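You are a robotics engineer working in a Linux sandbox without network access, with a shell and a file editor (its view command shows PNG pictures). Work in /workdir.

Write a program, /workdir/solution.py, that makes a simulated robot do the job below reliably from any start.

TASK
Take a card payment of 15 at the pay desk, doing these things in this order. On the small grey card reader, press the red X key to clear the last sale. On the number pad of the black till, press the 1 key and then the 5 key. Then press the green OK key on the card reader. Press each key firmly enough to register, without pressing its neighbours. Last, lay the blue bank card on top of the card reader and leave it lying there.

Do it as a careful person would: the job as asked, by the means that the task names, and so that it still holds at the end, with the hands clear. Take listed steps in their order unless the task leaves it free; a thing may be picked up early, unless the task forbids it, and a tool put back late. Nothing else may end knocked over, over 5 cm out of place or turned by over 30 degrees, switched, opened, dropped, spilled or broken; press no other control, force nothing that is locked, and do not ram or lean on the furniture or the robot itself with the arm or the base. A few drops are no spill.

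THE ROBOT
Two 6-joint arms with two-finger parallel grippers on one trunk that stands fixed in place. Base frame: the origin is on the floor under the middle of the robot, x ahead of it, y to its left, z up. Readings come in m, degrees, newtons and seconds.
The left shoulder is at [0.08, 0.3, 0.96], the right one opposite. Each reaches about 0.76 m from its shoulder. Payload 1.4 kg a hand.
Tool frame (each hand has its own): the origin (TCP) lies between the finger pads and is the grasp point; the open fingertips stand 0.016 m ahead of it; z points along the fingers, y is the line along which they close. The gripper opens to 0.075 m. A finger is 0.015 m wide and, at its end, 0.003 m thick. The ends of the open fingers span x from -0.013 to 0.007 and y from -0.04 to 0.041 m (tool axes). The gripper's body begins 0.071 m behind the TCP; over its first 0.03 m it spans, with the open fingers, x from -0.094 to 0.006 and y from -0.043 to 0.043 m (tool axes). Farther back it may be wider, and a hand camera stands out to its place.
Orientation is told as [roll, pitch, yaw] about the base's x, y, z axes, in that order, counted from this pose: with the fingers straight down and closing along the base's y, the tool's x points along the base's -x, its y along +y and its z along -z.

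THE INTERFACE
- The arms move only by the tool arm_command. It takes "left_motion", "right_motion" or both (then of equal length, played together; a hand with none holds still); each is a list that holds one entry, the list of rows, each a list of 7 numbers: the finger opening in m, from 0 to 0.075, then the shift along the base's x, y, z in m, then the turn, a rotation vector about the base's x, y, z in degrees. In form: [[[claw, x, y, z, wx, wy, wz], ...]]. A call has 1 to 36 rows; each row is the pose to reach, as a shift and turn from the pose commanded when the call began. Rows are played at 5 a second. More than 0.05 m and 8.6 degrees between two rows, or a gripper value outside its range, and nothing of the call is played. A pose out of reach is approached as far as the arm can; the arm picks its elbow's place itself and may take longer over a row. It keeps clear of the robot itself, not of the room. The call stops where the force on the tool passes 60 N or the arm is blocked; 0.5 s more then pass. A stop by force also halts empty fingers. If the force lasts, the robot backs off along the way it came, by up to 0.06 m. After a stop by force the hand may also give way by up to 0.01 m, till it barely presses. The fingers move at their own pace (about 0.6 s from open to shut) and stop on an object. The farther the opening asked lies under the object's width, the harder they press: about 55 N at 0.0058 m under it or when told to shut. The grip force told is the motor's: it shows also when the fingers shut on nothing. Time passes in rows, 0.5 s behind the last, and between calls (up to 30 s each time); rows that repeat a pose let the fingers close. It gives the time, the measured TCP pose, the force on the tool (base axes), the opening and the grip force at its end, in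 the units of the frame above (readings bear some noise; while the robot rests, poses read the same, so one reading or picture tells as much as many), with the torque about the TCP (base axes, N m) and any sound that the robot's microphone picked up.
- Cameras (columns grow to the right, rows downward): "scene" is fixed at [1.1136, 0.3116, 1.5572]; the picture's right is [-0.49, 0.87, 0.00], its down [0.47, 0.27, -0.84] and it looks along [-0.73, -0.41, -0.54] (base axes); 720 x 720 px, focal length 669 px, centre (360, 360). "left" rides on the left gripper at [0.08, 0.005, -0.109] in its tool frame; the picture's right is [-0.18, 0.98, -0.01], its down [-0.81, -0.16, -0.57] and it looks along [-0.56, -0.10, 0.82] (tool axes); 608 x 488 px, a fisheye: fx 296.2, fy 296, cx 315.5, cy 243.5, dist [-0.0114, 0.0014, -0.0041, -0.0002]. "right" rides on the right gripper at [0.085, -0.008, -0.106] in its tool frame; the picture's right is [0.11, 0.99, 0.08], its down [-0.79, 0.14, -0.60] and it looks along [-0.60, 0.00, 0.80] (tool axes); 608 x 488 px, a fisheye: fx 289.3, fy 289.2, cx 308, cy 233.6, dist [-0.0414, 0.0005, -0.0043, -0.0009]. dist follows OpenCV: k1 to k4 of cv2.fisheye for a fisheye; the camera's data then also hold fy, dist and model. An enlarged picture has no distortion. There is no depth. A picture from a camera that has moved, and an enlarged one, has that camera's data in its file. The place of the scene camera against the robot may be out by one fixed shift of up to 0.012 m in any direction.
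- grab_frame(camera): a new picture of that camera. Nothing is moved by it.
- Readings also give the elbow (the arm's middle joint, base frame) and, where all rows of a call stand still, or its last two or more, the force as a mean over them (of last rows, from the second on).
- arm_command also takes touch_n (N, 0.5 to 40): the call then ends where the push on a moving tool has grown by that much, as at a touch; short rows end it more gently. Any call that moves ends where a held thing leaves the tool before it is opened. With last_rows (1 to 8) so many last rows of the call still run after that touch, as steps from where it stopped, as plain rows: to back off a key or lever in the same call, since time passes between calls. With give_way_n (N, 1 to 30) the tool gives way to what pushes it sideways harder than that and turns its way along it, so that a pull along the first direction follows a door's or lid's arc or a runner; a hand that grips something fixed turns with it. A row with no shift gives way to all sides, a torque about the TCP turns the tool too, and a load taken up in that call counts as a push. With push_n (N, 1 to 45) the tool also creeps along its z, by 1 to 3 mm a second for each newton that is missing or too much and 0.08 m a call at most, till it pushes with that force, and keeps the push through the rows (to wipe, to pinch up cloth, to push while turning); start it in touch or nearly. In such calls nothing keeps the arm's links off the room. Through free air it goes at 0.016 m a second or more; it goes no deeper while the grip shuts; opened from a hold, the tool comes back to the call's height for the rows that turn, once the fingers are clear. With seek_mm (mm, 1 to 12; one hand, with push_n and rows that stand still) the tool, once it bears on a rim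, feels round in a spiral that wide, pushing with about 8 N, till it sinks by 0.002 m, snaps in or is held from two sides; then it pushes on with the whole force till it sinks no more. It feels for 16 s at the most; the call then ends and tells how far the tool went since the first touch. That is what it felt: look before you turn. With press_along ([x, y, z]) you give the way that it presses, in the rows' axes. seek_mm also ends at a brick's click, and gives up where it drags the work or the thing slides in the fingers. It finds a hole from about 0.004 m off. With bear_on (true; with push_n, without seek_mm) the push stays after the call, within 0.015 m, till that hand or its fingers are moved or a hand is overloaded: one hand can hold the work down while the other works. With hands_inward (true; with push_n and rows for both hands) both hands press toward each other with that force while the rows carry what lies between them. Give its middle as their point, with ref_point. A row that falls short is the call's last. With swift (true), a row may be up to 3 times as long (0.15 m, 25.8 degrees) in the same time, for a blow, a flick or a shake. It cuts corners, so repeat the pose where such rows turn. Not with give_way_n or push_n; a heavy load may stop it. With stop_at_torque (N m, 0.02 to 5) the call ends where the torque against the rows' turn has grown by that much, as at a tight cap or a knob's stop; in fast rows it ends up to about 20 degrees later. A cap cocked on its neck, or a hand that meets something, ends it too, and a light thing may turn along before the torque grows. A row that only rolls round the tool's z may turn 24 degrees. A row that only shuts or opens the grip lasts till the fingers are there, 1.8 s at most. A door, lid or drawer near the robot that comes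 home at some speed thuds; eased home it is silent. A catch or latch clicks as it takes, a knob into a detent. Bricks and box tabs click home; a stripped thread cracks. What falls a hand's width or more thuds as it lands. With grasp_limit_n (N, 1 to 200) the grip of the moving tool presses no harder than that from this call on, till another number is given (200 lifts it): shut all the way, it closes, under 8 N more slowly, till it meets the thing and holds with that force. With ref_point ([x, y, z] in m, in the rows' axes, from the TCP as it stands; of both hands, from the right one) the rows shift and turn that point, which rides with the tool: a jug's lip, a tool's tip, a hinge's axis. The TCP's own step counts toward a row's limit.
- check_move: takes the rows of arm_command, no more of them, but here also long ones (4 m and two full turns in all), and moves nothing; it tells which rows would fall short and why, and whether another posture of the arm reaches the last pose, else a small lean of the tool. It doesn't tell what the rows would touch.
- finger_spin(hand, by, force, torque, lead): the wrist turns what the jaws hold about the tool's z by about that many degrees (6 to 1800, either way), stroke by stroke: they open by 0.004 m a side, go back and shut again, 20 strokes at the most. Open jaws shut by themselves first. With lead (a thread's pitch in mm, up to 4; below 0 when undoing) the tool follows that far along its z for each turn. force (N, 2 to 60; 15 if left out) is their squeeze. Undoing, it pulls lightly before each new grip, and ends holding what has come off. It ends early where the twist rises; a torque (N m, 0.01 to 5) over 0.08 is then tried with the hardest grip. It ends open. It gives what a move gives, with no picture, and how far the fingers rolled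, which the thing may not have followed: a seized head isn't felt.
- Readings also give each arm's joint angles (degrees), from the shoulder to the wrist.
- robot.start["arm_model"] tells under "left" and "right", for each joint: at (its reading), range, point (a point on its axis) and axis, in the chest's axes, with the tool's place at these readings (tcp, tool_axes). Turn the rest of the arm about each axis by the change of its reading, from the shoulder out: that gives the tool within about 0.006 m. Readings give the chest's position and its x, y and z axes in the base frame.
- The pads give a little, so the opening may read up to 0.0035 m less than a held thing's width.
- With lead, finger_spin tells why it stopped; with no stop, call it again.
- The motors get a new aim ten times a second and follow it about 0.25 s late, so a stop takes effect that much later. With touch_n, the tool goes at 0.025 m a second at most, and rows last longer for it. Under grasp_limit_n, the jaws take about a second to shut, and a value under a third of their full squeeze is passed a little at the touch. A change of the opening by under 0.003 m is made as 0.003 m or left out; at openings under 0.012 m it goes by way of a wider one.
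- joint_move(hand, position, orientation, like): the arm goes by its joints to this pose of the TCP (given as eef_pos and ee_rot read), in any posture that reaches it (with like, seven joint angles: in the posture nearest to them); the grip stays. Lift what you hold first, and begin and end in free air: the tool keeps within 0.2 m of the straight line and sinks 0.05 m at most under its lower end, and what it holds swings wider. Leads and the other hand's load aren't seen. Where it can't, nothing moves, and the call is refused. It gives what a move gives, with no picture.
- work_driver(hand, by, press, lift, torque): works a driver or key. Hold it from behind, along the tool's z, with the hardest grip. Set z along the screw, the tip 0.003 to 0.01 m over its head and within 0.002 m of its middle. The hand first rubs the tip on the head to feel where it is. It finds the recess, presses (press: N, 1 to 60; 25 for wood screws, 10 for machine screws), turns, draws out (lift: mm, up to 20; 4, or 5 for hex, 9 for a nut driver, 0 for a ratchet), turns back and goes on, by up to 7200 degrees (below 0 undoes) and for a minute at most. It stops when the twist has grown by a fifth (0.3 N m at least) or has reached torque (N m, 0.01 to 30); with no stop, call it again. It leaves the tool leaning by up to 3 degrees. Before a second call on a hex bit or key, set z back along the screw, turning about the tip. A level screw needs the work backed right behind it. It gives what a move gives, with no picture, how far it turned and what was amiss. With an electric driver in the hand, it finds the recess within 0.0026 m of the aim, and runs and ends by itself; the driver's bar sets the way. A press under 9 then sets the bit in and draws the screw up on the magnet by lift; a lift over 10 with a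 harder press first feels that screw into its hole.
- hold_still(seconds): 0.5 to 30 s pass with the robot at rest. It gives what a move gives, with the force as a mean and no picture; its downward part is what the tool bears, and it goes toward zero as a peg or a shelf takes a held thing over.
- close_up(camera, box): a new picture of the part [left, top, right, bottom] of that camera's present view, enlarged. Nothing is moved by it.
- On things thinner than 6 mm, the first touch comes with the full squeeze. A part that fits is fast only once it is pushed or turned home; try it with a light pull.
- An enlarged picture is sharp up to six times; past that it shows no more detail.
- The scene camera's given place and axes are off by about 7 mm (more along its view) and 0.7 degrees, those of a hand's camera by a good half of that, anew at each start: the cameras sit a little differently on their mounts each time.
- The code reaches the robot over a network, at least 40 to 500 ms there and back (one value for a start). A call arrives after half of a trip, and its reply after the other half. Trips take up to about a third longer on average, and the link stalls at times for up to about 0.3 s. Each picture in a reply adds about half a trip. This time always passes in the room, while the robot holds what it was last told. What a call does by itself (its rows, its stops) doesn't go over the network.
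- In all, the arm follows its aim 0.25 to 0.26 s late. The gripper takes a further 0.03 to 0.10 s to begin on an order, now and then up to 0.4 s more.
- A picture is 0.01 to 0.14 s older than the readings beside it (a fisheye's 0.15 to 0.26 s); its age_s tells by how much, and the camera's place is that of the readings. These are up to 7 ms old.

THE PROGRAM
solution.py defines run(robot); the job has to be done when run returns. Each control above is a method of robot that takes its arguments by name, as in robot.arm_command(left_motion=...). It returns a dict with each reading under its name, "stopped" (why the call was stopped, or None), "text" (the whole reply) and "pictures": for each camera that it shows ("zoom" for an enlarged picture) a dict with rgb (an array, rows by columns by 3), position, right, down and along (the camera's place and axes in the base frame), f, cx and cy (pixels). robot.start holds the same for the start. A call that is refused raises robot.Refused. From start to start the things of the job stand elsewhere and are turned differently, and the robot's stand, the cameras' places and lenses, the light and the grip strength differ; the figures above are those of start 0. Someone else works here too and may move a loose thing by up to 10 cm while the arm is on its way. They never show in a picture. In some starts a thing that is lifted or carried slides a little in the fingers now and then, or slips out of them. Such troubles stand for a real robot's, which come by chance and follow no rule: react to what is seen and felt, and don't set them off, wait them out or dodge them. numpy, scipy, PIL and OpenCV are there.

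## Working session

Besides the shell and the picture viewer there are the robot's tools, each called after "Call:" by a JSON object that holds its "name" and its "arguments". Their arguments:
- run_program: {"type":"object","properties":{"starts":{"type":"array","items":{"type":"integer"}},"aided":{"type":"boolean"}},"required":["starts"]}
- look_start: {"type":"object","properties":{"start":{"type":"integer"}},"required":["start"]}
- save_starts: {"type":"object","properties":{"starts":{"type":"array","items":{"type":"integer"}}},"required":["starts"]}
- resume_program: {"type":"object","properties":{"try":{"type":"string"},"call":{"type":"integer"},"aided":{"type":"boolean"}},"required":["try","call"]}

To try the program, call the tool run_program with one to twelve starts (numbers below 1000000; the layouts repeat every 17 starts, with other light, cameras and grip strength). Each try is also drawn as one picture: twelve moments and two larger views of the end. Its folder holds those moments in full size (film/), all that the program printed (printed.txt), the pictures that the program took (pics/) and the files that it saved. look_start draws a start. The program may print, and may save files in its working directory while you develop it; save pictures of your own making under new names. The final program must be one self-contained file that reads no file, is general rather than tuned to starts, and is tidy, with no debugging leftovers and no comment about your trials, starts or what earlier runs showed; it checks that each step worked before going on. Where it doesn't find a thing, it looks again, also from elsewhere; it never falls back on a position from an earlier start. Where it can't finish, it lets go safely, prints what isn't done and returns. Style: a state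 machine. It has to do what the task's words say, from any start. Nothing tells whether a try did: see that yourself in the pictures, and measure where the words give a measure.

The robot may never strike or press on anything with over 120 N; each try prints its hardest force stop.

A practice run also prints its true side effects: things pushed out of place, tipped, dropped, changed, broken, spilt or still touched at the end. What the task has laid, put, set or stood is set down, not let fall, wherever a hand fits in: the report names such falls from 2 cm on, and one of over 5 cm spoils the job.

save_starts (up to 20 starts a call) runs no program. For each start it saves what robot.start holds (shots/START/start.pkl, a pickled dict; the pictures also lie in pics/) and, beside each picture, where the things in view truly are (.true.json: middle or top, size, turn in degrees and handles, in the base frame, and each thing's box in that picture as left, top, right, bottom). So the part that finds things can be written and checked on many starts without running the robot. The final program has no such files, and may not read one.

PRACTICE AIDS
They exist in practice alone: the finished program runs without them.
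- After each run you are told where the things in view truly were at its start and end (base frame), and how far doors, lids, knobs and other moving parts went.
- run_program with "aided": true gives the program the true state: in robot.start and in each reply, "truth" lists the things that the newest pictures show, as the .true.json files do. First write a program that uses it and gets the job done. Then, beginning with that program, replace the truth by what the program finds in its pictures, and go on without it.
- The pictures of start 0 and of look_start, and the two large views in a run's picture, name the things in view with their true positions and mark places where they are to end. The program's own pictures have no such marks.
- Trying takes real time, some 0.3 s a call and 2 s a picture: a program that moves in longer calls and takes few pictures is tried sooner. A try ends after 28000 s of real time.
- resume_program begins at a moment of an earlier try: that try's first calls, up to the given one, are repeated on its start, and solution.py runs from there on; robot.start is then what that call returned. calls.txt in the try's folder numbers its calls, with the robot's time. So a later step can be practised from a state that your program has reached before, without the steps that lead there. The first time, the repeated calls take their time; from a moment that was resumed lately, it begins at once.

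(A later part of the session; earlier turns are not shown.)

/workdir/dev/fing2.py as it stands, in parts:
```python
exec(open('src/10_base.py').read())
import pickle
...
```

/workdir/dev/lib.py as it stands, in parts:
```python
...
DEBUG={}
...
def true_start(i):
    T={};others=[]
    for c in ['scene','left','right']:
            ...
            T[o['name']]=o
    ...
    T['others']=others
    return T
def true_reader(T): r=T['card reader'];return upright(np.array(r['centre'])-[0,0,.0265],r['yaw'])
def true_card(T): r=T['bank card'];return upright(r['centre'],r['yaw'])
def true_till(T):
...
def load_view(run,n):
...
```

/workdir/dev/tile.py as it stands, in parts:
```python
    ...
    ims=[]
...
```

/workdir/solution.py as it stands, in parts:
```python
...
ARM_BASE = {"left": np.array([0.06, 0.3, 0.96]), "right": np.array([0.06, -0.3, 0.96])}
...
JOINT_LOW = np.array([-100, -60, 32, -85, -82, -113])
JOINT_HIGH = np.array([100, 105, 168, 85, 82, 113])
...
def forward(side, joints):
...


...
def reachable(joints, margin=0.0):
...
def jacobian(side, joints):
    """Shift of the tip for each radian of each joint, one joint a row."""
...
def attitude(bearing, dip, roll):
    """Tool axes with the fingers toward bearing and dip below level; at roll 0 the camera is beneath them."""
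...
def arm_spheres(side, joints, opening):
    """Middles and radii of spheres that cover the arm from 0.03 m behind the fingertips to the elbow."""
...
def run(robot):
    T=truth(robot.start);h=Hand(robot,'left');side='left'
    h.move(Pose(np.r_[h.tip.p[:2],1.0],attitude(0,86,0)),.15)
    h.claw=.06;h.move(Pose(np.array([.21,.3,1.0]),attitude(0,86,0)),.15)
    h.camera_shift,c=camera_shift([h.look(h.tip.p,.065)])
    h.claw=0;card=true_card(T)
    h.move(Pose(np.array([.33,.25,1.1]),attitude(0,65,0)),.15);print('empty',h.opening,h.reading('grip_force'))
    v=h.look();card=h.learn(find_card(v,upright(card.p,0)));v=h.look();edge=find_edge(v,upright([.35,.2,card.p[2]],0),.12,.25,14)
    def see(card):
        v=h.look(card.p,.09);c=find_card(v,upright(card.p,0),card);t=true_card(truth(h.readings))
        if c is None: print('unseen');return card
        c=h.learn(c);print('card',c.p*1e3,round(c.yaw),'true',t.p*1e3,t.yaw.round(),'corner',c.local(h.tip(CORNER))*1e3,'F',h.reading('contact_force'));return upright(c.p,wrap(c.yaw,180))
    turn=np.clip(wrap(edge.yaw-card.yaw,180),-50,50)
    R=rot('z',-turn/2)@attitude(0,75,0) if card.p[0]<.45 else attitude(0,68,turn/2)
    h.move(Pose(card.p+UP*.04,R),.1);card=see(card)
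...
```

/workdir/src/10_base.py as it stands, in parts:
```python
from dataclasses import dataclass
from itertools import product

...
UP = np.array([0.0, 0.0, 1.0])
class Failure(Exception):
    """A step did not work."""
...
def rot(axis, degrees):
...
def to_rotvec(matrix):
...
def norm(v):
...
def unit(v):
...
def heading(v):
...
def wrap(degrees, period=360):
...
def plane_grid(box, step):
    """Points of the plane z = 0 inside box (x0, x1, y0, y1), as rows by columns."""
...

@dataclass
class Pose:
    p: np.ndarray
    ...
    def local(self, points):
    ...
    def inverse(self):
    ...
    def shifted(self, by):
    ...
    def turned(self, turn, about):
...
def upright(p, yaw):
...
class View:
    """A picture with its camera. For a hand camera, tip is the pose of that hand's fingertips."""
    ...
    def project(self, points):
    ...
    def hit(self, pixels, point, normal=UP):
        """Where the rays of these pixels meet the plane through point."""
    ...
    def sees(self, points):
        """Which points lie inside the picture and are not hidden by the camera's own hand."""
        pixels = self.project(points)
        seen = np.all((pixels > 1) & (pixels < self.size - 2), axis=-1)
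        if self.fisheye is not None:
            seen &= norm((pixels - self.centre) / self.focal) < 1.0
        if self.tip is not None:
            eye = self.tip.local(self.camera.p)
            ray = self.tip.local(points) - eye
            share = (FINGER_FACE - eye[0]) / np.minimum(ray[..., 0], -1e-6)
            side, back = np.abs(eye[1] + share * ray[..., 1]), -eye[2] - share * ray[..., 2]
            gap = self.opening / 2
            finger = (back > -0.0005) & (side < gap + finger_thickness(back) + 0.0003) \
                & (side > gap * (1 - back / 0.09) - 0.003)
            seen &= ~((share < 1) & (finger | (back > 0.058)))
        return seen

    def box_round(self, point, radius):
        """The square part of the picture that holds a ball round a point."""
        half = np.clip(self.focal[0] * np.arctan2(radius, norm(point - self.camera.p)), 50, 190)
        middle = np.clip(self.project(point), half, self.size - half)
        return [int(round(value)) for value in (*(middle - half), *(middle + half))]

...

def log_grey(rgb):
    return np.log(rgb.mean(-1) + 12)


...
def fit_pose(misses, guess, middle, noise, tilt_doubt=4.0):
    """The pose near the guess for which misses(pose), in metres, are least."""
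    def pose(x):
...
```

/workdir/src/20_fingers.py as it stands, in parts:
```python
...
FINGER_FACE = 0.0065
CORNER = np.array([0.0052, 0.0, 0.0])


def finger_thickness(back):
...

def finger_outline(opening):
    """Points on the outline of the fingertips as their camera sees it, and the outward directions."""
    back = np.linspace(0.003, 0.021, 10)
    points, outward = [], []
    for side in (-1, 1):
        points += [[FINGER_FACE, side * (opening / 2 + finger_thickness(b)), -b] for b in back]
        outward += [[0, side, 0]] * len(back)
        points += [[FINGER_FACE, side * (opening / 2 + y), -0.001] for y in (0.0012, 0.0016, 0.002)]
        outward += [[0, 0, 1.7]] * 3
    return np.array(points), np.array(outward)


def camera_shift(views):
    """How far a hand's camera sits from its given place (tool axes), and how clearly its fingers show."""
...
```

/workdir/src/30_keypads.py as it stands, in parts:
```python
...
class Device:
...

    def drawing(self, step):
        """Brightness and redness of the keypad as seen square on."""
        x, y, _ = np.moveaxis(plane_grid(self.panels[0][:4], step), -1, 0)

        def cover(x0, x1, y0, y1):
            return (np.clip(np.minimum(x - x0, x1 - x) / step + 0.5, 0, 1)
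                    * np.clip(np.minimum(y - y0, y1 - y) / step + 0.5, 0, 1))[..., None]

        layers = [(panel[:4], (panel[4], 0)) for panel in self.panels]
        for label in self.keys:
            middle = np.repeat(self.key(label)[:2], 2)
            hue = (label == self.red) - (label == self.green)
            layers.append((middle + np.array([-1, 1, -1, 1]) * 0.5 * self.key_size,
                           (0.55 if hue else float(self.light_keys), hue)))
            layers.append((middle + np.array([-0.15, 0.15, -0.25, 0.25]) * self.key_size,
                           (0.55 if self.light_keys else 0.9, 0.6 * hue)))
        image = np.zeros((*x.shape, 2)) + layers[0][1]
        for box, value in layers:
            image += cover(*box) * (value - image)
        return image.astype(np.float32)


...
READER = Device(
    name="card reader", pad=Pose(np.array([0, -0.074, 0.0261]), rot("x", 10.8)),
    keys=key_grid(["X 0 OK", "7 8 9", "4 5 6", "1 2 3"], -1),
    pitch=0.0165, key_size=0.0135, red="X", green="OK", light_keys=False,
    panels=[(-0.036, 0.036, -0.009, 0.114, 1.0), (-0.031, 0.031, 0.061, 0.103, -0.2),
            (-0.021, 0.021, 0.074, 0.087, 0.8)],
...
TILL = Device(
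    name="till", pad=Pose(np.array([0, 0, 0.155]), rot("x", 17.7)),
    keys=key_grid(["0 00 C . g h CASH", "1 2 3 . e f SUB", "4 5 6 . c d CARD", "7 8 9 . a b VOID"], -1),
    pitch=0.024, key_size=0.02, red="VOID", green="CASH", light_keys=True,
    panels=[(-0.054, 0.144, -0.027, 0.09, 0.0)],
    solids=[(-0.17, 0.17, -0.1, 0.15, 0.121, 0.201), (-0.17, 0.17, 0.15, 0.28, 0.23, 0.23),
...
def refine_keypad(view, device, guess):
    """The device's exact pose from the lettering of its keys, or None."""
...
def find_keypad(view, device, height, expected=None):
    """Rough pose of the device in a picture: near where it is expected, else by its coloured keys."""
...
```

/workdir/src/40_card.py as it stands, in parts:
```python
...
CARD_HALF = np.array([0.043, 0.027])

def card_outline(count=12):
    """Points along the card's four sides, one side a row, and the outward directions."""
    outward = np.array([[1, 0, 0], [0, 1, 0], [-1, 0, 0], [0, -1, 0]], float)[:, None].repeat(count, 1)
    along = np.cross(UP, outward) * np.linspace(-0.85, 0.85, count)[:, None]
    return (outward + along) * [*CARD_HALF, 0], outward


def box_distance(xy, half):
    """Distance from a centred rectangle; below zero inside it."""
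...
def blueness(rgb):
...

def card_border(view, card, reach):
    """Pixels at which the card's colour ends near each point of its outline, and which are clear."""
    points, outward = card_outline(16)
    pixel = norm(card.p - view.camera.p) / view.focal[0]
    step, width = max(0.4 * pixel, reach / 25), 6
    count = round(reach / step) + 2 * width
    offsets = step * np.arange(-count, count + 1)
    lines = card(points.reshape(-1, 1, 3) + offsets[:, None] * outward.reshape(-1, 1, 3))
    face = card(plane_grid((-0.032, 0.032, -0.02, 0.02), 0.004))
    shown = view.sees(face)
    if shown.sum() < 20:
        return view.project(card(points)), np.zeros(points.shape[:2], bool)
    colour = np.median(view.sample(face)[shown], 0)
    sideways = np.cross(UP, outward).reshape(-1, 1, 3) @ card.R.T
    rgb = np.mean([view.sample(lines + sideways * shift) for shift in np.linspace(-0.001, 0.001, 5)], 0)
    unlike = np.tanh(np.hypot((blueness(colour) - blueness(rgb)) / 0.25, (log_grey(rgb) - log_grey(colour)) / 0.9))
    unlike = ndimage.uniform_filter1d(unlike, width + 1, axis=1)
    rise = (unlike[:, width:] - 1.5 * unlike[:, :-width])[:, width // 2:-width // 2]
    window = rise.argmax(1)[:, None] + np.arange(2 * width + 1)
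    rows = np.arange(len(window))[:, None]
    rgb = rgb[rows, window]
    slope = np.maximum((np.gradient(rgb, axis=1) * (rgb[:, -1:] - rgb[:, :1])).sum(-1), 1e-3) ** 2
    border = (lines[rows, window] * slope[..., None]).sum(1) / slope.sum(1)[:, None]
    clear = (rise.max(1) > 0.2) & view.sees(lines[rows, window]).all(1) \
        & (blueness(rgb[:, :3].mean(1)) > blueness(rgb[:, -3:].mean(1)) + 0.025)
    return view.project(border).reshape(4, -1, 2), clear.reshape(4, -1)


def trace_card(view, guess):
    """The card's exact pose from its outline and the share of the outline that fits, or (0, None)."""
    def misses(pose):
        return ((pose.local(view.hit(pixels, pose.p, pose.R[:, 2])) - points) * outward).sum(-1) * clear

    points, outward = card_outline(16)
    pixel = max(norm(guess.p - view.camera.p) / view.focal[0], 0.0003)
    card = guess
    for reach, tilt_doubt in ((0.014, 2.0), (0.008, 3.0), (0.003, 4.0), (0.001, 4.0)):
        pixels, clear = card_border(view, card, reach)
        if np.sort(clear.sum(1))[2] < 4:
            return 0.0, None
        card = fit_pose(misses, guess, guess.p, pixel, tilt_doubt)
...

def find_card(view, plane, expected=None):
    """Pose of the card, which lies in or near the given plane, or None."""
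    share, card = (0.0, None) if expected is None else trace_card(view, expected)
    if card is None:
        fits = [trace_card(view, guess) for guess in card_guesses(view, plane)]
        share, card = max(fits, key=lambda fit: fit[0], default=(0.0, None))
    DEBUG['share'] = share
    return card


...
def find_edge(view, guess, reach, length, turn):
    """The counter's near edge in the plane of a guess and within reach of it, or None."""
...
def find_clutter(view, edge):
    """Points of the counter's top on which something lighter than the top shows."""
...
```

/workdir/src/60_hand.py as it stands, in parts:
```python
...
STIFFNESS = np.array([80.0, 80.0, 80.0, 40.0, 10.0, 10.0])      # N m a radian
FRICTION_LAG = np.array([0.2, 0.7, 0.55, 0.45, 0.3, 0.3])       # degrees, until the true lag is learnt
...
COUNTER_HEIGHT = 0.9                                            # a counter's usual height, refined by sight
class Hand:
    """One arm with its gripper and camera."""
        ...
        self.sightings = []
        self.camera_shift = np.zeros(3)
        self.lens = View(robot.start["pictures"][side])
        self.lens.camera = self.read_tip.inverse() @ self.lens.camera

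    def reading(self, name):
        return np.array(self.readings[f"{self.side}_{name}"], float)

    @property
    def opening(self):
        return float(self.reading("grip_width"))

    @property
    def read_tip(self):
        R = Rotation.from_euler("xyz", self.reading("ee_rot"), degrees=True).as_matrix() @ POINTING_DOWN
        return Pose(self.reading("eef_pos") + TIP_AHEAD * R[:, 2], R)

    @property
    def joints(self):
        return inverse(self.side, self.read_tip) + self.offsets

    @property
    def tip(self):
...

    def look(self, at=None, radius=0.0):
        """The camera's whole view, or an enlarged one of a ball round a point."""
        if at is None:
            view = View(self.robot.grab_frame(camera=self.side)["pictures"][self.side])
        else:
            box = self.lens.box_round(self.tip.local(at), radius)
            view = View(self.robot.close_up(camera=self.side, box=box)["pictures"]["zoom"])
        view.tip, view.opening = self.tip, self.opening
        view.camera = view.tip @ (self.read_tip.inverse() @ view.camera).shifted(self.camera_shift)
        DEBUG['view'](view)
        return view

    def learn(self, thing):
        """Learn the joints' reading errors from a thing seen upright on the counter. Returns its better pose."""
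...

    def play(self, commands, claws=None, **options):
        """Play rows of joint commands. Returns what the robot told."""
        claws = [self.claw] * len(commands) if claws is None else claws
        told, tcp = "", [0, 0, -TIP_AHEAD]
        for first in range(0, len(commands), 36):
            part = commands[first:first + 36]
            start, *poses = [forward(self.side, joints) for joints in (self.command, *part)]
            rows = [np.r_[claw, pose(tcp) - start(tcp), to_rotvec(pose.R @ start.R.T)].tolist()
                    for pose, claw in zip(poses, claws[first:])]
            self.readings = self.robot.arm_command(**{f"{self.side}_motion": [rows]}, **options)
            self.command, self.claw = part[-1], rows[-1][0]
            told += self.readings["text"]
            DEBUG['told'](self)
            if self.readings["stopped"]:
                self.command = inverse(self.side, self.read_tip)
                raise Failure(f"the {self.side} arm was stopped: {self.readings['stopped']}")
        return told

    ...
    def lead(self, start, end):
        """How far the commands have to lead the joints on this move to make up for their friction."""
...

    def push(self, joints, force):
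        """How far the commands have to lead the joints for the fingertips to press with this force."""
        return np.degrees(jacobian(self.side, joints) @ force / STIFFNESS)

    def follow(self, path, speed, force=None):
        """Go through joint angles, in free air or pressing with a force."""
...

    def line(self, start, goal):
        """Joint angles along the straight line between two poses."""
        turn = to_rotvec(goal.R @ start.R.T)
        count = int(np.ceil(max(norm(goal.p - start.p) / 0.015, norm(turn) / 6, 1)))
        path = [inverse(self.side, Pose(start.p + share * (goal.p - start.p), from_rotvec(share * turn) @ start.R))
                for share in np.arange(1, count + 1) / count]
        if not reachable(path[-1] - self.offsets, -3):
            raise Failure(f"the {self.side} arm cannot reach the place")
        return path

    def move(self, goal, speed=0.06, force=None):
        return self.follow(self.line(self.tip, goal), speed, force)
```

View /workdir/dev/t.png

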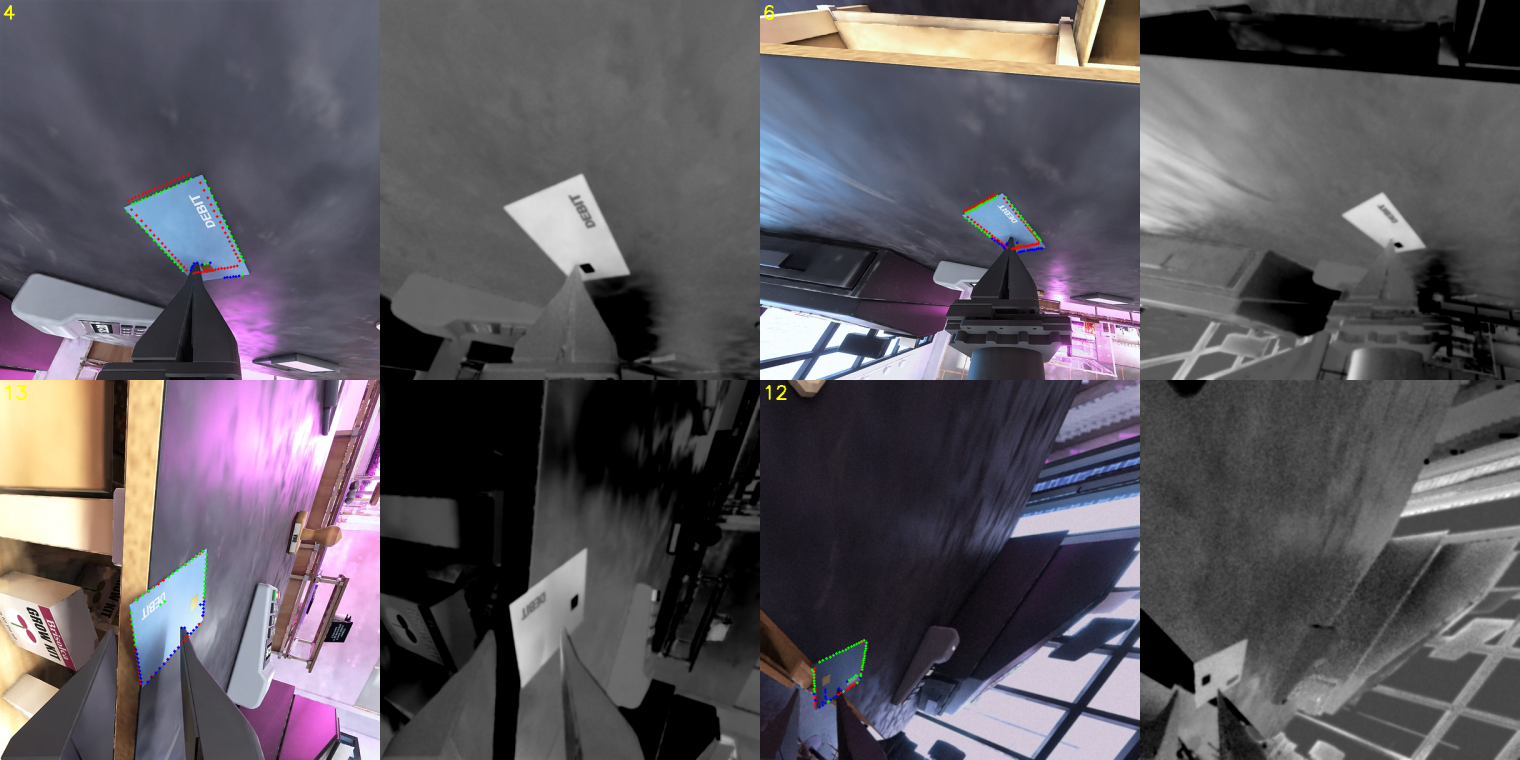

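```bash
cd /workdir && python3 - <<'E'
s=open('src/40_card.py').read()
a=s.index("def card_border");b=s.index("def find_card")
s=s[:a]+'''def card_border(view, card, reach):
    """Pixels at which the card's colour ends near each point of its outline, and which of them are clear."""
    points, outward = card_outline(16)
    pixels = view.project(card(points))
    face = card(plane_grid((-0.032, 0.032, -0.02, 0.02), 0.004))
    shown = view.sees(face)
    if shown.sum() < 20:
        return pixels, np.zeros(points.shape[:2], bool)
    colour = np.median(view.sample(face)[shown], 0)

    along = unit(np.gradient(pixels, axis=1))
    out = view.project(card(points + reach * outward)) - pixels
    out -= along * (out * along).sum(-1, keepdims=True)
    pixels, along, out = (v.reshape(-1, 1, 2) for v in (pixels, along, out))
    width, reach = 6, np.clip(norm(out), 1.5, 60)
    count = round(2 * reach.max()) + 2 * width
    offsets = np.arange(-count, count + 1) / 2
    lines = pixels + offsets[:, None] * unit(out)
    rgb = np.mean([view.colours(lines + shift * along) for shift in (-1, 0, 1)], 0)

    unlike = np.tanh(np.hypot((blueness(colour) - blueness(rgb)) / 0.2, (log_grey(rgb) - log_grey(colour)) / 0.9))
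    unlike = ndimage.uniform_filter1d(unlike, width + 1, axis=1)
    unlike = np.minimum.accumulate(unlike[:, ::-1], axis=1)[:, ::-1]        # passes over the chip and the lettering
    rise = (unlike[:, width:] - 1.5 * unlike[:, :-width])[:, width // 2:-width // 2]
    rise *= np.abs(offsets[width:-width]) <= reach + 1
    window = np.arange(len(rise))[:, None], rise.argmax(1)[:, None] + np.arange(2 * width + 1)
    rgb, lines = rgb[window], lines[window]
    slope = np.maximum((np.gradient(rgb, axis=1) * (rgb[:, -1:] - rgb[:, :1])).sum(-1), 1e-3) ** 2
    border = (lines * slope[..., None]).sum(1) / slope.sum(1)[:, None]
    clear = (rise.max(1) > 0.12) & view.sees(view.hit(lines, card.p, card.R[:, 2])).all(1) \\
        & (blueness(rgb[:, :3].mean(1)) > blueness(rgb[:, -3:].mean(1)) + 0.02)
    return border.reshape(4, -1, 2), clear.reshape(4, -1)


def trace_card(view, guess):
    """The share of the card's outline that shows near a guess and the card's exact pose, or (0, None)."""
    def misses(pose):
        offsets = pose(points) - view.camera.p
        normals = unit(np.cross(offsets, np.cross(UP, outward) @ pose.R.T))
        return (normals * rays).sum(-1) * norm(offsets) * clear

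    points, outward = card_outline(16)
    pixel = max(norm(guess.p - view.camera.p) / view.focal[0], 0.0003)
    card = guess
    for reach, tilt_doubt in ((0.014, 2.0), (0.01, 3.0), (0.005, 4.0), (0.001, 4.0)):
        pixels, clear = card_border(view, card, reach)
        if np.sort(clear.sum(1))[2] < 4:
            return 0.0, None
        rays = view.rays(pixels)
        card = fit_pose(misses, guess, guess.p, 0.7 * pixel, tilt_doubt)
    good = clear & (np.abs(misses(card)) < 1.3 * pixel)
    shown = view.sees(card(points))
    if good.sum(1).min() < 2 or good.sum() < max(0.6 * shown.sum(), 24) or norm(card.p - guess.p) > 0.06:
        return 0.0, None
    face, around = card(plane_grid((-0.036, 0.036, -0.02, 0.02), 0.004)), card(points + 0.005 * outward)
    face, around = view.sample(face)[view.sees(face)], view.sample(around)[shown]
    even = np.ptp(np.percentile(log_grey(face), [20, 80])) < 0.35
    return (good.mean(), card) if even and np.percentile(blueness(face), 25) > np.median(blueness(around)) + 0.06 \\
        else (0.0, None)


'''+s[b:]
open('src/40_card.py','w').write(s)
s=open('src/10_base.py').read()
a=s.index("    def box_round");b=s.index("def log_grey")
s=s[:a]+'''    def box_round(self, points, margin):
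        """The square part of the picture that holds these points, with a margin in metres."""
        pixels = np.clip(self.project(points).reshape(-1, 2), 0, self.size)
        half = np.ptp(pixels, axis=0).max() / 2 + self.focal[0] * margin / norm(points - self.camera.p).mean()
        half = np.clip(half, 55, 170)
        middle = np.clip((pixels.min(0) + pixels.max(0)) / 2, half, self.size - half)
        return [int(round(value)) for value in (*(middle - half), *(middle + half))]

    def colours(self, pixels, image=None):
        pixels = pixels.astype(np.float32)
        return cv2.remap(self.rgb if image is None else image, pixels[..., 0], pixels[..., 1],
                         cv2.INTER_LINEAR, borderMode=cv2.BORDER_REPLICATE)

    def sample(self, points, image=None):
        return self.colours(self.project(points), image)


'''+s[b:]
open('src/10_base.py','w').write(s)
s=open('src/60_hand.py').read()
s=s.replace('''def look(self, at=None, radius=0.0):
        """The camera's whole view, or an enlarged one of a ball round a point."""''','''def look(self, at=None, margin=0.02):
        """The camera's whole view, or an enlarged one of some points."""''').replace("self.tip.local(at), radius)","self.tip.local(at), margin)")
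open('src/60_hand.py','w').write(s)
E
cat > dev/t7.py <<'E'
exec(open('dev/lib.py').read())
for run in('011_start12','011_start10'):
    for n in range(1,14):
        v=load_view(run,n);t0=time.time();c=find_card(v,upright([0,0,.9],0))
        print(n,None if c is None else c.p*1e3,'%.2f %.1fs'%(DEBUG['share'],time.time()-t0),end=' | ')
    print()
for n in(0,7,9):
    for f in sorted(glob.glob(f'runs/010_start{n}/pics/*zoom.png'))[1:12]:
        d=json.load(open(f[:-3]+'json'));d['rgb']=cv2.imread(f)[...,::-1];find_card(View(d),upright([0,0,.9],0));print('%.2f'%DEBUG['share'],end=' ')
    print()
for i in range(20):
    T=true_start(i);st=pickle.load(open(f'shots/{i}/start.pkl','rb'))
    k=find_card(View(st['pictures']['scene']),upright([0,0,.9],0));print(i,k and round(norm(k.p-true_card(T).p)*1e3),'%.2f'%DEBUG['share'],end=' | ')
E
python3 dev/t7.py
```

```text
1 [483.7 213.4 895.6] 1.00 0.4s | 2 [481.  214.8 895.6] 1.00 0.5s | 3 [480.2 207.1 894.7] 0.97 0.2s | 4 [477.3 203.  895.5] 0.77 0.3s | 5 None 0.00 0.4s | 6 [457.8 203.3 895.2] 0.77 0.3s | 7 [423.2 205.3 894.9] 0.78 0.2s | 8 [388.9 206.  894.8] 0.77 0.3s | 9 [390.  208.4 895.2] 1.00 0.2s | 10 [390.2 207.9 895.3] 1.00 0.2s | 11 [389.  205.6 898.5] 1.00 0.2s | 12 [389.3 205.6 897. ] 0.72 0.3s | 13 None 0.00 0.4s | 
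1 [397.7 172.2 898.4] 1.00 0.5s | 2 [407.4 161.3 904.1] 1.00 0.3s | 3 [414.7 164.7 904.4] 0.94 0.2s | 4 [415.7 170.1 903.8] 0.92 0.1s | 5 [415.5 170.3 903. ] 0.86 0.1s | 6 [391.8 165.1 903.2] 0.88 0.1s | 7 [358.3 161.2 903.4] 0.91 0.1s | 8 [327.  156.9 903.8] 0.91 0.1s | 9 [327.9 157.  904.2] 0.98 0.1s | 10 [327.9 157.1 904.6] 0.98 0.2s | 11 [329.4 157.8 906. ] 0.95 0.3s | 12 [329.6 158.5 906.4] 0.78 0.2s | 13 None 0.00 0.2s | 
1.00 1.00 1.00 1.00 1.00 1.00 1.00 0.91 1.00 1.00 0.95 
1.00 1.00 0.86 1.00 1.00 1.00 1.00 1.00 1.00 1.00 1.00 
1.00 1.00 1.00 1.00 1.00 1.00 1.00 1.00 1.00 1.00 1.00 
0 17 1.00 | 1 31 1.00 | 2 21 1.00 | 3 3 1.00 | 4 13 1.00 | 5 19 1.00 | 6 22 0.95 | 7 None 0.00 | 8 22 0.94 | 9 12 1.00 | 10 11 1.00 | 11 19 1.00 | 12 10 1.00 | 13 5 1.00 | 14 10 0.92 | 15 15 1.00 | 16 18 1.00 | 17 9 0.95 | 18 18 1.00 | 19 16 1.00 | 
```

```bash
cd /workdir && python3 - <<'E'
s=open('src/60_hand.py').read()
a=s.index("    def push(self");b=s.index("    def line(self")
s=s[:a]+'''    def follow(self, path, speed, forces=(0, 0, 0), claw=None):
        """Go through joint angles, the fingertips pressing with a force at each, the claw easing to an opening."""
        forces = np.broadcast_to(forces, (len(path), 3))
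        commands, last = [self.command], self.joints
        for joints, force in zip(path, forces):
            push = np.degrees(jacobian(self.side, joints) @ force / STIFFNESS)
            commands += self.steps(commands[-1], joints - self.offsets + self.lead(last, joints) + push, speed)
            change, last = joints - last, joints
        claws = list(np.linspace(self.claw, self.claw if claw is None else claw, len(commands)))
        told = self.play(commands[1:] + commands[-1:], claws[1:] + claws[-1:])
        if not forces[-1].any():
            lag = np.clip(self.command + self.offsets - self.joints, -3 * FRICTION_LAG, 3 * FRICTION_LAG)
            self.lag += 0.25 * np.array([change < -0.25, change > 0.25]) * (lag - self.lag)
        return told

'''+s[b:]
s=s.replace('''    def play(self, commands, claws=None, **options):
        """Play rows of joint commands. Returns what the robot told."""
        claws = [self.claw] * len(commands) if claws is None else claws
''','''    def play(self, commands, claws):
        """Play rows of joint commands and openings. Returns what the robot told."""
''').replace(''': [rows]}, **options)''',''': [rows]})''')
a=s.index("    def move(self")
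s=s[:a]+'''    def move(self, goal, speed=0.06, claw=None):
        self.follow(self.line(self.tip, goal), speed, claw=claw)

    def settle(self, goal, speed=0.04):
        """Move to a pose, and correct until the readings agree with it."""
        for _ in range(3):
            self.move(goal, speed)
            if norm((self.tip.p - goal.p) / [0.0018, 0.0018, 0.0035]) < 1:
                break

    def grip(self, claw):
        self.play([self.command] * 3, [claw] * 3)


'''
open('src/60_hand.py','w').write(s)

s=open('src/30_keypads.py').read()
s=s.replace("@dataclass\nclass Device","@dataclass(eq=False)\nclass Device")
s=s.replace('''    def drawing(self, step):''','''    @property
    def outline(self):
        x0, x1, y0, y1 = self.panels[0][:4]
        return self.pad([[x, y, 0] for x in (x0, x1) for y in (y0, y1)])

    def drawing(self, step):''')
open('src/30_keypads.py','w').write(s)
s=open('src/40_card.py').read()
s=s.replace('''

def card_outline(count=12):''','''

class Card:
    name = "bank card"
    outline = np.array([[x, y, 0] for x in (-1, 1) for y in (-1, 1)]) * [*CARD_HALF, 0]


CARD = Card()


def card_outline(count=16):''').replace("card_outline(16)","card_outline()")
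open('src/40_card.py','w').write(s)
E
cat > src/70_plans.py <<'E'
# ---------------------------------------------------------------- the desk, and plans for the hands

COUNTER_SOLIDS = [(0, 0.8, -1.5, 1.5, 0, 0), (-0.3, 0, -1.5, 1.5, -0.03, -0.03)]    # top, and open drawers
DECK = Pose(np.array([0, 0, 0.0395]), READER.pad.R)     # the reader's sloping top, at its middle
GRIP_DEPTH = 0.014      # how far the fingertips reach over the card's end
GRIP_OPENING = 0.032
EDGE_MARGIN = 0.014     # how far the card's middle stays on the counter while its end overhangs


def solid_distance(points, pose, solids):
    x, y, z = np.moveaxis(pose.local(points), -1, 0)
    distances = []
    for x0, x1, y0, y1, h0, h1 in solids:
        beyond = np.stack([np.maximum(x0 - x, x - x1), np.maximum(y0 - y, y - y1),
                           z - np.interp(y, (y0, y1), (h0, h1))], -1)
        distances.append(norm(np.maximum(beyond, 0)) + np.minimum(beyond.max(-1), 0))
    return np.min(distances, 0)


def shortfall(value, wanted, scale):
    return (np.maximum(wanted - value, 0) / scale) ** 2


class Desk:
    """What is known of the pay desk, and the planning that needs it."""

    def __init__(self):
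        self.height = COUNTER_HEIGHT
        self.edge = None
        self.places = {}
        self.clutter = np.zeros((0, 3))
        self.shunned = []       # hand poses from which a look or a press has failed

    @property
    def top(self):
        """The edge's frame at the counter's height; until the edge is seen, as near as it could be."""
        if self.edge is None:
            return upright([0.2, 0, self.height], 0)
        return upright([*self.edge.p[:2], self.height], self.edge.yaw)

    def device_distance(self, points):
        return np.min([solid_distance(points, self.places[device], device.solids)
                       if device in self.places else np.ones(np.shape(points)[:-1]) for device in (READER, TILL)], 0)

    def clearance(self, hand, joints, opening, ahead=()):
        """The gap between the desk's things and the arm, with any further points given in its tip frame."""
        middles, radii = arm_spheres(hand.side, joints, opening)
        middles = np.vstack([middles, forward(hand.side, joints)(np.reshape(ahead, (-1, 3)))])
        gaps = np.minimum(solid_distance(middles, self.top, COUNTER_SOLIDS), self.device_distance(middles))
        return (gaps - np.r_[radii, np.zeros(len(ahead))]).min()

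    def strain(self, hand, pose, opening):
        """How awkward a pose is: near the arm's limits or near the desk's things."""
        joints = inverse(hand.side, pose)
        read = joints - hand.offsets
        if not reachable(read, 1):
            return np.inf
        gap = self.clearance(hand, joints, opening)
        if gap < 0.004:
            return np.inf
        return (shortfall(gap, 0.03, 0.012) + shortfall(read[2], 58, 14) + (joints[4] / 60) ** 2
                + shortfall(np.minimum(read - JOINT_LOW, JOINT_HIGH - read), 6, 4).sum())

    def cheapest(self, hand, options, opening=0.0):
        """Of options (cost, poses of the hand), the cheapest once their strain is added."""
        best = (np.inf, None)
        for cost, poses in sorted(options, key=lambda option: option[0]):
            if cost >= best[0]:
                break
            if reachable(inverse(hand.side, poses[0]) - hand.offsets):
                cost += max(self.strain(hand, pose, opening) for pose in poses)
                cost += sum(5 * np.exp(-(norm(to_rotvec(poses[0].R @ bad.R.T)) / 35) ** 2
                                       - (norm(poses[0].p - bad.p) / 0.1) ** 2) for bad in self.shunned)
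                best = min(best, (cost, poses), key=lambda option: option[0])
        return best

    def choose(self, hand, options, opening=0.0):
        cost, poses = self.cheapest(hand, options, opening)
        if poses is None:
            raise Failure(f"the {hand.side} arm finds no posture for it")
        DEBUG['log']('plan', round(cost, 1), inverse(hand.side, poses[0]))
        return poses

    def route(self, hand, goal, ahead):
        """Joint angles that lead to a pose, raised as far as it takes to pass over the desk's things."""
        def gap(joints):
            return self.clearance(hand, joints, hand.claw, ahead)

        start, end = hand.joints, inverse(hand.side, goal)
        wanted = min(gap(start), gap(end), 0.04) - 0.004
        best = (-np.inf, None)
        for lift in (0, 4, 8, 14, 22):
            raised = [np.maximum(joints - [0, 0.3 * lift, lift, 0, 0, 0], JOINT_LOW + 1) for joints in (start, end)]
            path = raised + [end] if lift else [end]
            least = min(gap(joints) for a, b in zip([start] + path, path) for joints in np.linspace(a, b, 12))
            best = max(best, (least, path), key=lambda option: option[0])
            if least >= wanted:
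                break
        if best[0] < min(wanted, 0.005):
            raise Failure(f"the {hand.side} arm finds no free way")
        return best[1]

    def obstacles(self):
        """Points of the counter's top that the sliding card has to keep clear of."""
        grid = self.top(plane_grid((0, 0.5, -0.7, 0.7), 0.008))
        distance = self.device_distance(grid + 0.005 * UP)
        return np.vstack([self.clutter, grid[(distance < 0.002) & (distance > -0.012)]])

    def slide_path(self, hand):
        """Poses through which to slide the card to where it can be picked off the edge."""
        start, obstacles = self.top.inverse() @ self.places[CARD], self.top.local(self.obstacles())
        obstacles = obstacles[norm(obstacles - start.p * [0.5, 1, 0]) < 0.3 + start.p[0] / 2, :2] @ [1, 1j]
        here, share = complex(*start.p[:2]), np.linspace(0.05, 1, 20)
        options = []
        for along, yaw in product(np.arange(-0.18, 0.181, 0.02), (-24, -12, 0, 12, 24)):
            goal, turn = complex(EDGE_MARGIN, here.imag + along), wrap(yaw - start.yaw, 180)
            grasps = grasp_options(self.top @ upright([goal.real, goal.imag, 0], yaw), step=6)
            cost = 0.4 * self.cheapest(hand, grasps, GRIP_OPENING)[0] + (yaw / 20) ** 2
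            bends = [complex(x, here.imag + y) for x in {0.06, 0.11, max(here.real, 0.06)}
                     for y in np.arange(-0.16, 0.161, 0.04)]
            for way in [[here, goal]] + [[here, bend, goal] for bend in bends if abs(bend - here) > 0.03]:
                lengths = np.r_[0, np.cumsum(np.abs(np.diff(way)))] + 1e-9
                options.append((cost + 8 * lengths[-1] + 0.4 * len(way) + shortfall(300 * lengths[-1], abs(turn), 8),
                                np.array(way), lengths / lengths[-1], turn))
        best = (np.inf,)
        for cost, way, shares, turn in sorted(options, key=lambda option: option[0]):
            if cost >= best[0]:
                break
            local = (obstacles[:, None] - np.interp(share, shares, way)) \
                * np.exp(-1j * np.radians(start.yaw + share * turn))
            gaps = box_distance(np.stack([local.real, local.imag], -1), CARD_HALF).min(0, initial=1)
            cost += 4 * shortfall(gaps, 0.025, 0.01).mean() + shortfall(gaps.min(), 0.008, 0.004)
            best = min(best, (cost, way, shares, turn), key=lambda option: option[0])
        if best[0] == np.inf:
            raise Failure("there is no way to slide the card to the edge")
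        _, way, shares, turn = best
        DEBUG['log']('slide', round(best[0], 1), np.round(way * 1000), round(wrap(start.yaw, 180)), round(turn))
        return [self.top @ upright([at.real, at.imag, 0], start.yaw + part * turn) for at, part in zip(way, shares)][1:]


def attitudes(hand, point, dips, rolls=range(-120, 121, 15), swings=range(-45, 46, 15)):
    bearing = heading(point - ARM_BASE[hand.side])
    return (attitude(bearing + swing, dip, roll) for swing, dip, roll in product(swings, dips, rolls))


def touching(point, R, normal=UP):
    """The pose in which the shut fingertips touch a point of a surface."""
    return Pose(point - R @ (np.clip(-4 * normal @ R, -1, 1) * [0.0042, 0.0018, 0]), R)


def lookout_options(hand, point, normal=UP):
    """Poses, well clear of a point, from which the hand's camera has a good view of it."""
    for R in attitudes(hand, point, range(30, 81, 10), range(-120, 121, 30), (-30, 0, 30)):
        for height, back in product((0.09, 0.15), (0.0, 0.06)):
            pose = Pose(point + height * UP - back * R[:, 2], R)
            eye = pose(hand.lens.camera.p)
            ray = unit(point - eye)
            beside_fingers = (ray - unit(pose.p - eye)) @ R[:, 0]
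            yield (shortfall(-ray @ normal, 0.9, 0.15) + shortfall(beside_fingers, 0.2, 0.1) + 3 * (0.15 - height)
                   + shortfall(ray @ R @ hand.lens.camera.R[:, 2], 0.88, 0.05)), [pose]


def press_options(hand, device, body, label):
    """Poses with one corner of the fingertips on a key, and above it with the other keys in view."""
    pad = body @ device.pad
    normal, key = pad.R[:, 2], pad(device.key(label))
    keys = pad([device.key(other) for other in device.keys])
    for R in attitudes(hand, key, range(30, 86, 5)):
        tilt, lean = -normal @ R[:, 0], np.degrees(np.arccos(np.clip(-normal @ R[:, 2], -1, 1)))
        if 0.12 < tilt < 0.7 and lean < 58:
            pose = touching(key, R, normal)
            hover = pose.shifted(0.02 * normal)
            eye = hover(hand.lens.camera.p)
            shown = (~hidden_by_hand(hand.lens.camera.p, hover.local(keys), 0.0)).mean()
            yield ((lean / 35) ** 2 + ((tilt - 0.36) / 0.18) ** 2 + shortfall(shown, 1, 0.25)
                   + shortfall(unit(eye - keys.mean(0)) @ normal, 0.8, 0.12)), [pose, pose.shifted(0.06 * normal)]


def stroke_options(hand, start, end, twist):
    """Poses for sliding a flat thing from one point to another under the fingertips, twisting it on the way."""
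    for R in attitudes(hand, (start + end) / 2, range(40, 81, 5), range(-105, 106, 15), (-30, -15, 0, 15, 30)):
        if 0.1 < -R[2, 0] < 0.7:
            first, last = touching(start, rot("z", -twist / 2) @ R), touching(end, rot("z", twist / 2) @ R)
            yield (((R[2, 0] + 0.25) / 0.25) ** 2 + (R[2, 1] / 0.3) ** 2 + shortfall(-last.R[0, 0], 0.6, 0.6)), \
                [first, last, first.shifted(0.04 * UP), last.shifted(0.04 * UP)]


def upper_side(R):
    """The direction in which the upper finger opens."""
    return R[:, 1] * np.sign(R[2, 1])


def grasp_options(card, rolls=(-90, 90), step=2):
    """Poses with the card's overhanging end (toward its -x) between the fingers, and short of that."""
    for dip, roll in product(range(28, 53, step), rolls):
        R = card.R @ attitude(0, dip, roll)
        middle = card([GRIP_DEPTH / 2 - CARD_HALF[0], 0, -0.0015])
        pose = Pose(middle + GRIP_DEPTH / 2 * (R[:, 2] @ card.R[:, 0]) * R[:, 2], R)
        yield ((dip - 28) / 12) ** 2, [pose, pose.shifted(0.025 * UP - 0.03 * R[:, 2])]


def lay_options(reader, roll):
    """Poses that hold the card just over the reader, then have it lying there with the lower finger beside it."""
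    for side, skew, dip in product((1, -1), range(-45, 46, 5), (14, 18, 22, 26, 32)):
        cos, sin = np.cos(np.radians(skew)), np.sin(np.radians(skew))
        inside = (CARD_HALF[0] - GRIP_DEPTH) * cos - FINGER_FACE * abs(sin) - 0.005
        up_slope = 0.025 - CARD_HALF[1] * cos - CARD_HALF[0] * max(side * sin, -0.6 * side * sin)
        card = reader @ DECK @ upright([side * (inside - 0.04), up_slope, 0], skew + 180 * (side < 0))
        R = card.R @ attitude(0, dip, roll)
        low = Pose(card([-CARD_HALF[0], 0, 0]) + GRIP_DEPTH * R[:, 2], R)
        rise = 2 * CARD_HALF[0] * np.tan(np.radians(dip)) + 0.004
        yield (skew / 18) ** 2 + ((dip - 14) / 8) ** 2, [low.shifted(lift * upper_side(R)) for lift in (rise, 0.016)]


E
cat > src/80_job.py <<'E'
# ---------------------------------------------------------------- the job

class State(Enum):
    PREPARE = "readying the hands"
    SURVEY = "finding the things on the desk"
    CLEAR_SALE = "pressing X on the card reader"
    ENTER_ONE = "pressing 1 on the till"
    ENTER_FIVE = "pressing 5 on the till"
    CONFIRM = "pressing OK on the card reader"
    FIND_CARD = "finding the bank card"
    SLIDE_CARD = "sliding the card to the counter's edge"
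    TAKE_CARD = "picking up the card"
    LAY_CARD = "laying the card on the card reader"
    CHECK_CARD = "checking that the card lies on the card reader"
    DONE = "done"


KEY_STEPS = {State.CLEAR_SALE: (READER, "X", State.ENTER_ONE), State.ENTER_ONE: (TILL, "1", State.ENTER_FIVE),
             State.ENTER_FIVE: (TILL, "5", State.CONFIRM), State.CONFIRM: (READER, "OK", State.FIND_CARD)}
CARD_STEPS = (State.SLIDE_CARD, State.TAKE_CARD, State.LAY_CARD, State.CHECK_CARD)
MOST_FAILURES = 6
MOST_STEPS = 90


class Payment:
    """The state machine. Each state's method does one step, checks it and returns the next state."""

    def __init__(self, robot):
        self.robot = robot
        self.left, self.right = Hand(robot, "left"), Hand(robot, "right")
        self.desk = Desk()
        self.state = State.PREPARE
        self.holding = False
        self.empty_grip = 0.0

    def run(self):
        steps = {State.PREPARE: self.prepare, State.SURVEY: self.survey, State.FIND_CARD: self.find_card,
                 State.SLIDE_CARD: self.slide_card, State.TAKE_CARD: self.take_card, State.LAY_CARD: self.lay_card,
                 State.CHECK_CARD: self.check_card, **dict.fromkeys(KEY_STEPS, self.press_key)}
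        failures = Counter()
        for _ in range(MOST_STEPS):
            if self.state is State.DONE or failures[self.state] >= MOST_FAILURES:
                break
            DEBUG['state'](self)
            try:
                self.state = steps[self.state]()
                self.desk.shunned.clear()
            except (Failure, self.robot.Refused) as problem:
                print(f"Trouble while {self.state.value}: {problem}")
                failures[self.state] += 1
                if self.state in CARD_STEPS:
                    self.holding = self.holding and self.card_in_hand()
                    self.state = State.LAY_CARD if self.holding else State.FIND_CARD
        self.finish()

    # ---- moving

    def travel(self, hand, goal, speed=0.15):
        ahead = [[0, 0, 0]]
        if self.holding and hand is self.left:
            ahead += [[x, 0, 2 * CARD_HALF[0] - GRIP_DEPTH] for x in (-CARD_HALF[1], CARD_HALF[1])]
        hand.follow(self.desk.route(hand, goal, ahead), speed)

    def park(self, hand):
        outward = np.sign(ARM_BASE[hand.side][1])
        rest = Pose(np.array([0.26, 0.42 * outward, self.desk.height + 0.17]), attitude(30 * outward, 70, 0))
        if norm(hand.tip.p - rest.p) > 0.03:
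            self.travel(hand, rest)

    def use(self, hand):
        """This hand, once the other one is out of its way."""
        self.park(self.right if hand is self.left else self.left)
        return hand

    def hand_for(self, thing):
        return self.right if thing is TILL else self.left

    # ---- looking

    def detect(self, thing, view):
        expected = self.desk.places.get(thing)
        if thing is CARD:
            return find_card(view, self.desk.top, expected)
        return find_keypad(view, thing, self.desk.height, expected)

    def spot(self, thing, view):
        """Note roughly where a picture shows a thing. Tells whether it does."""
        pose = self.detect(thing, view)
        DEBUG['seen'](self, 'spot', thing, pose)
        if pose is not None:
            self.desk.places[thing] = pose
        return pose is not None

    def measure(self, hand, thing):
        """The exact pose of a thing from a close look with this hand's camera, or None."""
        for margin in (0.025, 0.1, 0.025):
            view = hand.look(self.desk.places[thing](thing.outline), margin)
            if self.spot(thing, view):
                pose = self.desk.places[thing]
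                pose = pose if thing is CARD else refine_keypad(view, thing, pose)
                if pose is not None or margin < 0.1:
                    break
            elif margin == 0.1:
                return None
        else:
            return None
        if pose is not None and pose.R[2, 2] > 0.985 and (thing is not CARD or not self.over_reader(pose)):
            pose = hand.learn(pose)
            if pose.R[2, 2] > 0.998:
                pose = pose.turned(rot("z", pose.yaw) @ pose.R.T, pose(thing.outline.mean(0)))
                self.desk.height = pose.p[2]
        elif thing is not CARD:
            DEBUG['seen'](self, 'measure', thing, None)
            return None
        self.desk.places[thing] = pose
        DEBUG['seen'](self, 'measure', thing, pose)
        return pose

    def scene_views(self):
        """The scene camera's picture, then enlarged parts of it."""
        whole = View(self.robot.grab_frame(camera="scene")["pictures"]["scene"])
        yield whole
        for y in (0.2, -0.25, 0.5):
            middle = np.array([0.55, y, self.desk.height])
            if whole.sees(middle):
                yield View(self.robot.close_up(camera="scene", box=whole.box_round(middle, 0.28))["pictures"]["zoom"])

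    def overlook(self, y):
        """Put the left hand where its camera sees the counter round y, from its front to its back."""
        tip = self.desk.top([0, self.desk.top.local([0.35, y, 0])[1], 0]) if self.desk.edge else np.array([0.29, y, 0])
        options = [(abs(bearing) / 30 + abs(dip - 72) / 10,
                    [Pose(np.array([tip[0] + 0.02, y, self.desk.height + 0.2]), attitude(bearing, dip, 0))])
                   for bearing in range(-60, 61, 15) for dip in (64, 68, 72)]
        self.travel(self.left, *self.desk.choose(self.use(self.left), options))
        return self.left.look()

    def search_views(self, thing):
        """Pictures from ever more places, for as long as a thing is not found."""
        hand = self.hand_for(thing)
        yield from self.scene_views()
        if thing in self.desk.places:
            middle = self.desk.places[thing](thing.outline.mean(0))
            self.travel(hand, *self.desk.choose(self.use(hand), lookout_options(hand, middle)))
            yield hand.look()
        if thing is TILL:
            points = [(0.64, y, self.desk.height + 0.21) for y in (-0.28, -0.1, -0.45)]
        else:
            for y in (0.25, 0.5, 0.0):
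                yield self.overlook(y)
            points = [(x, y, self.desk.height + 0.07) for x in (0.6, 0.42) for y in (0.15, 0.35, 0.0)]
        for point in points:
            self.travel(hand, *self.desk.choose(self.use(hand), lookout_options(hand, np.array(point))))
            yield hand.look()
            yield hand.look(np.array(point) - 0.06 * UP, 0.15)
        self.park(hand)
        yield from self.scene_views()

    def locate(self, thing):
        if not any(self.spot(thing, view) for view in self.search_views(thing)):
            raise Failure(f"the {thing.name} is nowhere to be seen")

    def track(self, hand, thing):
        """Look at a thing again. Returns the motion that takes poses planned for it to where it is seen now."""
        before = self.desk.places[thing]
        now = self.measure(hand, thing)
        if now is None:
            self.desk.shunned.append(hand.tip)
            self.locate(thing)
            raise Failure(f"the {thing.name} did not show clearly where it was expected")
        if thing is CARD and abs(wrap(now.yaw - before.yaw)) > 90:
            now = self.desk.places[thing] = now @ upright([0, 0, 0], 180)
        if norm(now.p - before.p) > 0.04 or abs(wrap(now.yaw - before.yaw)) > 12:
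            raise Failure(f"the {thing.name} is not where it was seen before")
        return now @ before.inverse()

    def measure_edge(self, hand):
        """Take the counter's edge from a close look beside the card. Tells whether it showed."""
        top = self.desk.top
        guess = top @ upright([0, top.local(self.desk.places[CARD].p)[1], 0], 0)
        edge = find_edge(hand.look(guess([[0, -0.08, 0], [0, 0.08, 0]])), guess, 0.025, 0.1, 4)
        DEBUG['log']('edge', edge and guess.local(edge.p)[0] * 1000, edge and edge.yaw, DEBUG['edge'])
        self.desk.edge = edge or self.desk.edge
        return edge is not None

    def over_reader(self, card):
        return box_distance(self.desk.places[READER].local(card.p), (0.04, 0.085)) < 0

    def card_in_hand(self):
        return self.left.claw == 0 and self.left.reading("grip_force") > 1.1 * self.empty_grip

    # ---- states

    def prepare(self):
        """Lift the hands, and find how each camera sits from its fingertips against the counter's light front."""
        for hand in (self.left, self.right):
            if hand.tip.p[2] < 0.99:
                hand.move(Pose(np.r_[hand.tip.p[:2], 1.0], hand.tip.R), 0.12)
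        for hand in (self.right, self.left):
            views, y = [], ARM_BASE[hand.side][1]
            hand.claw = 0.06
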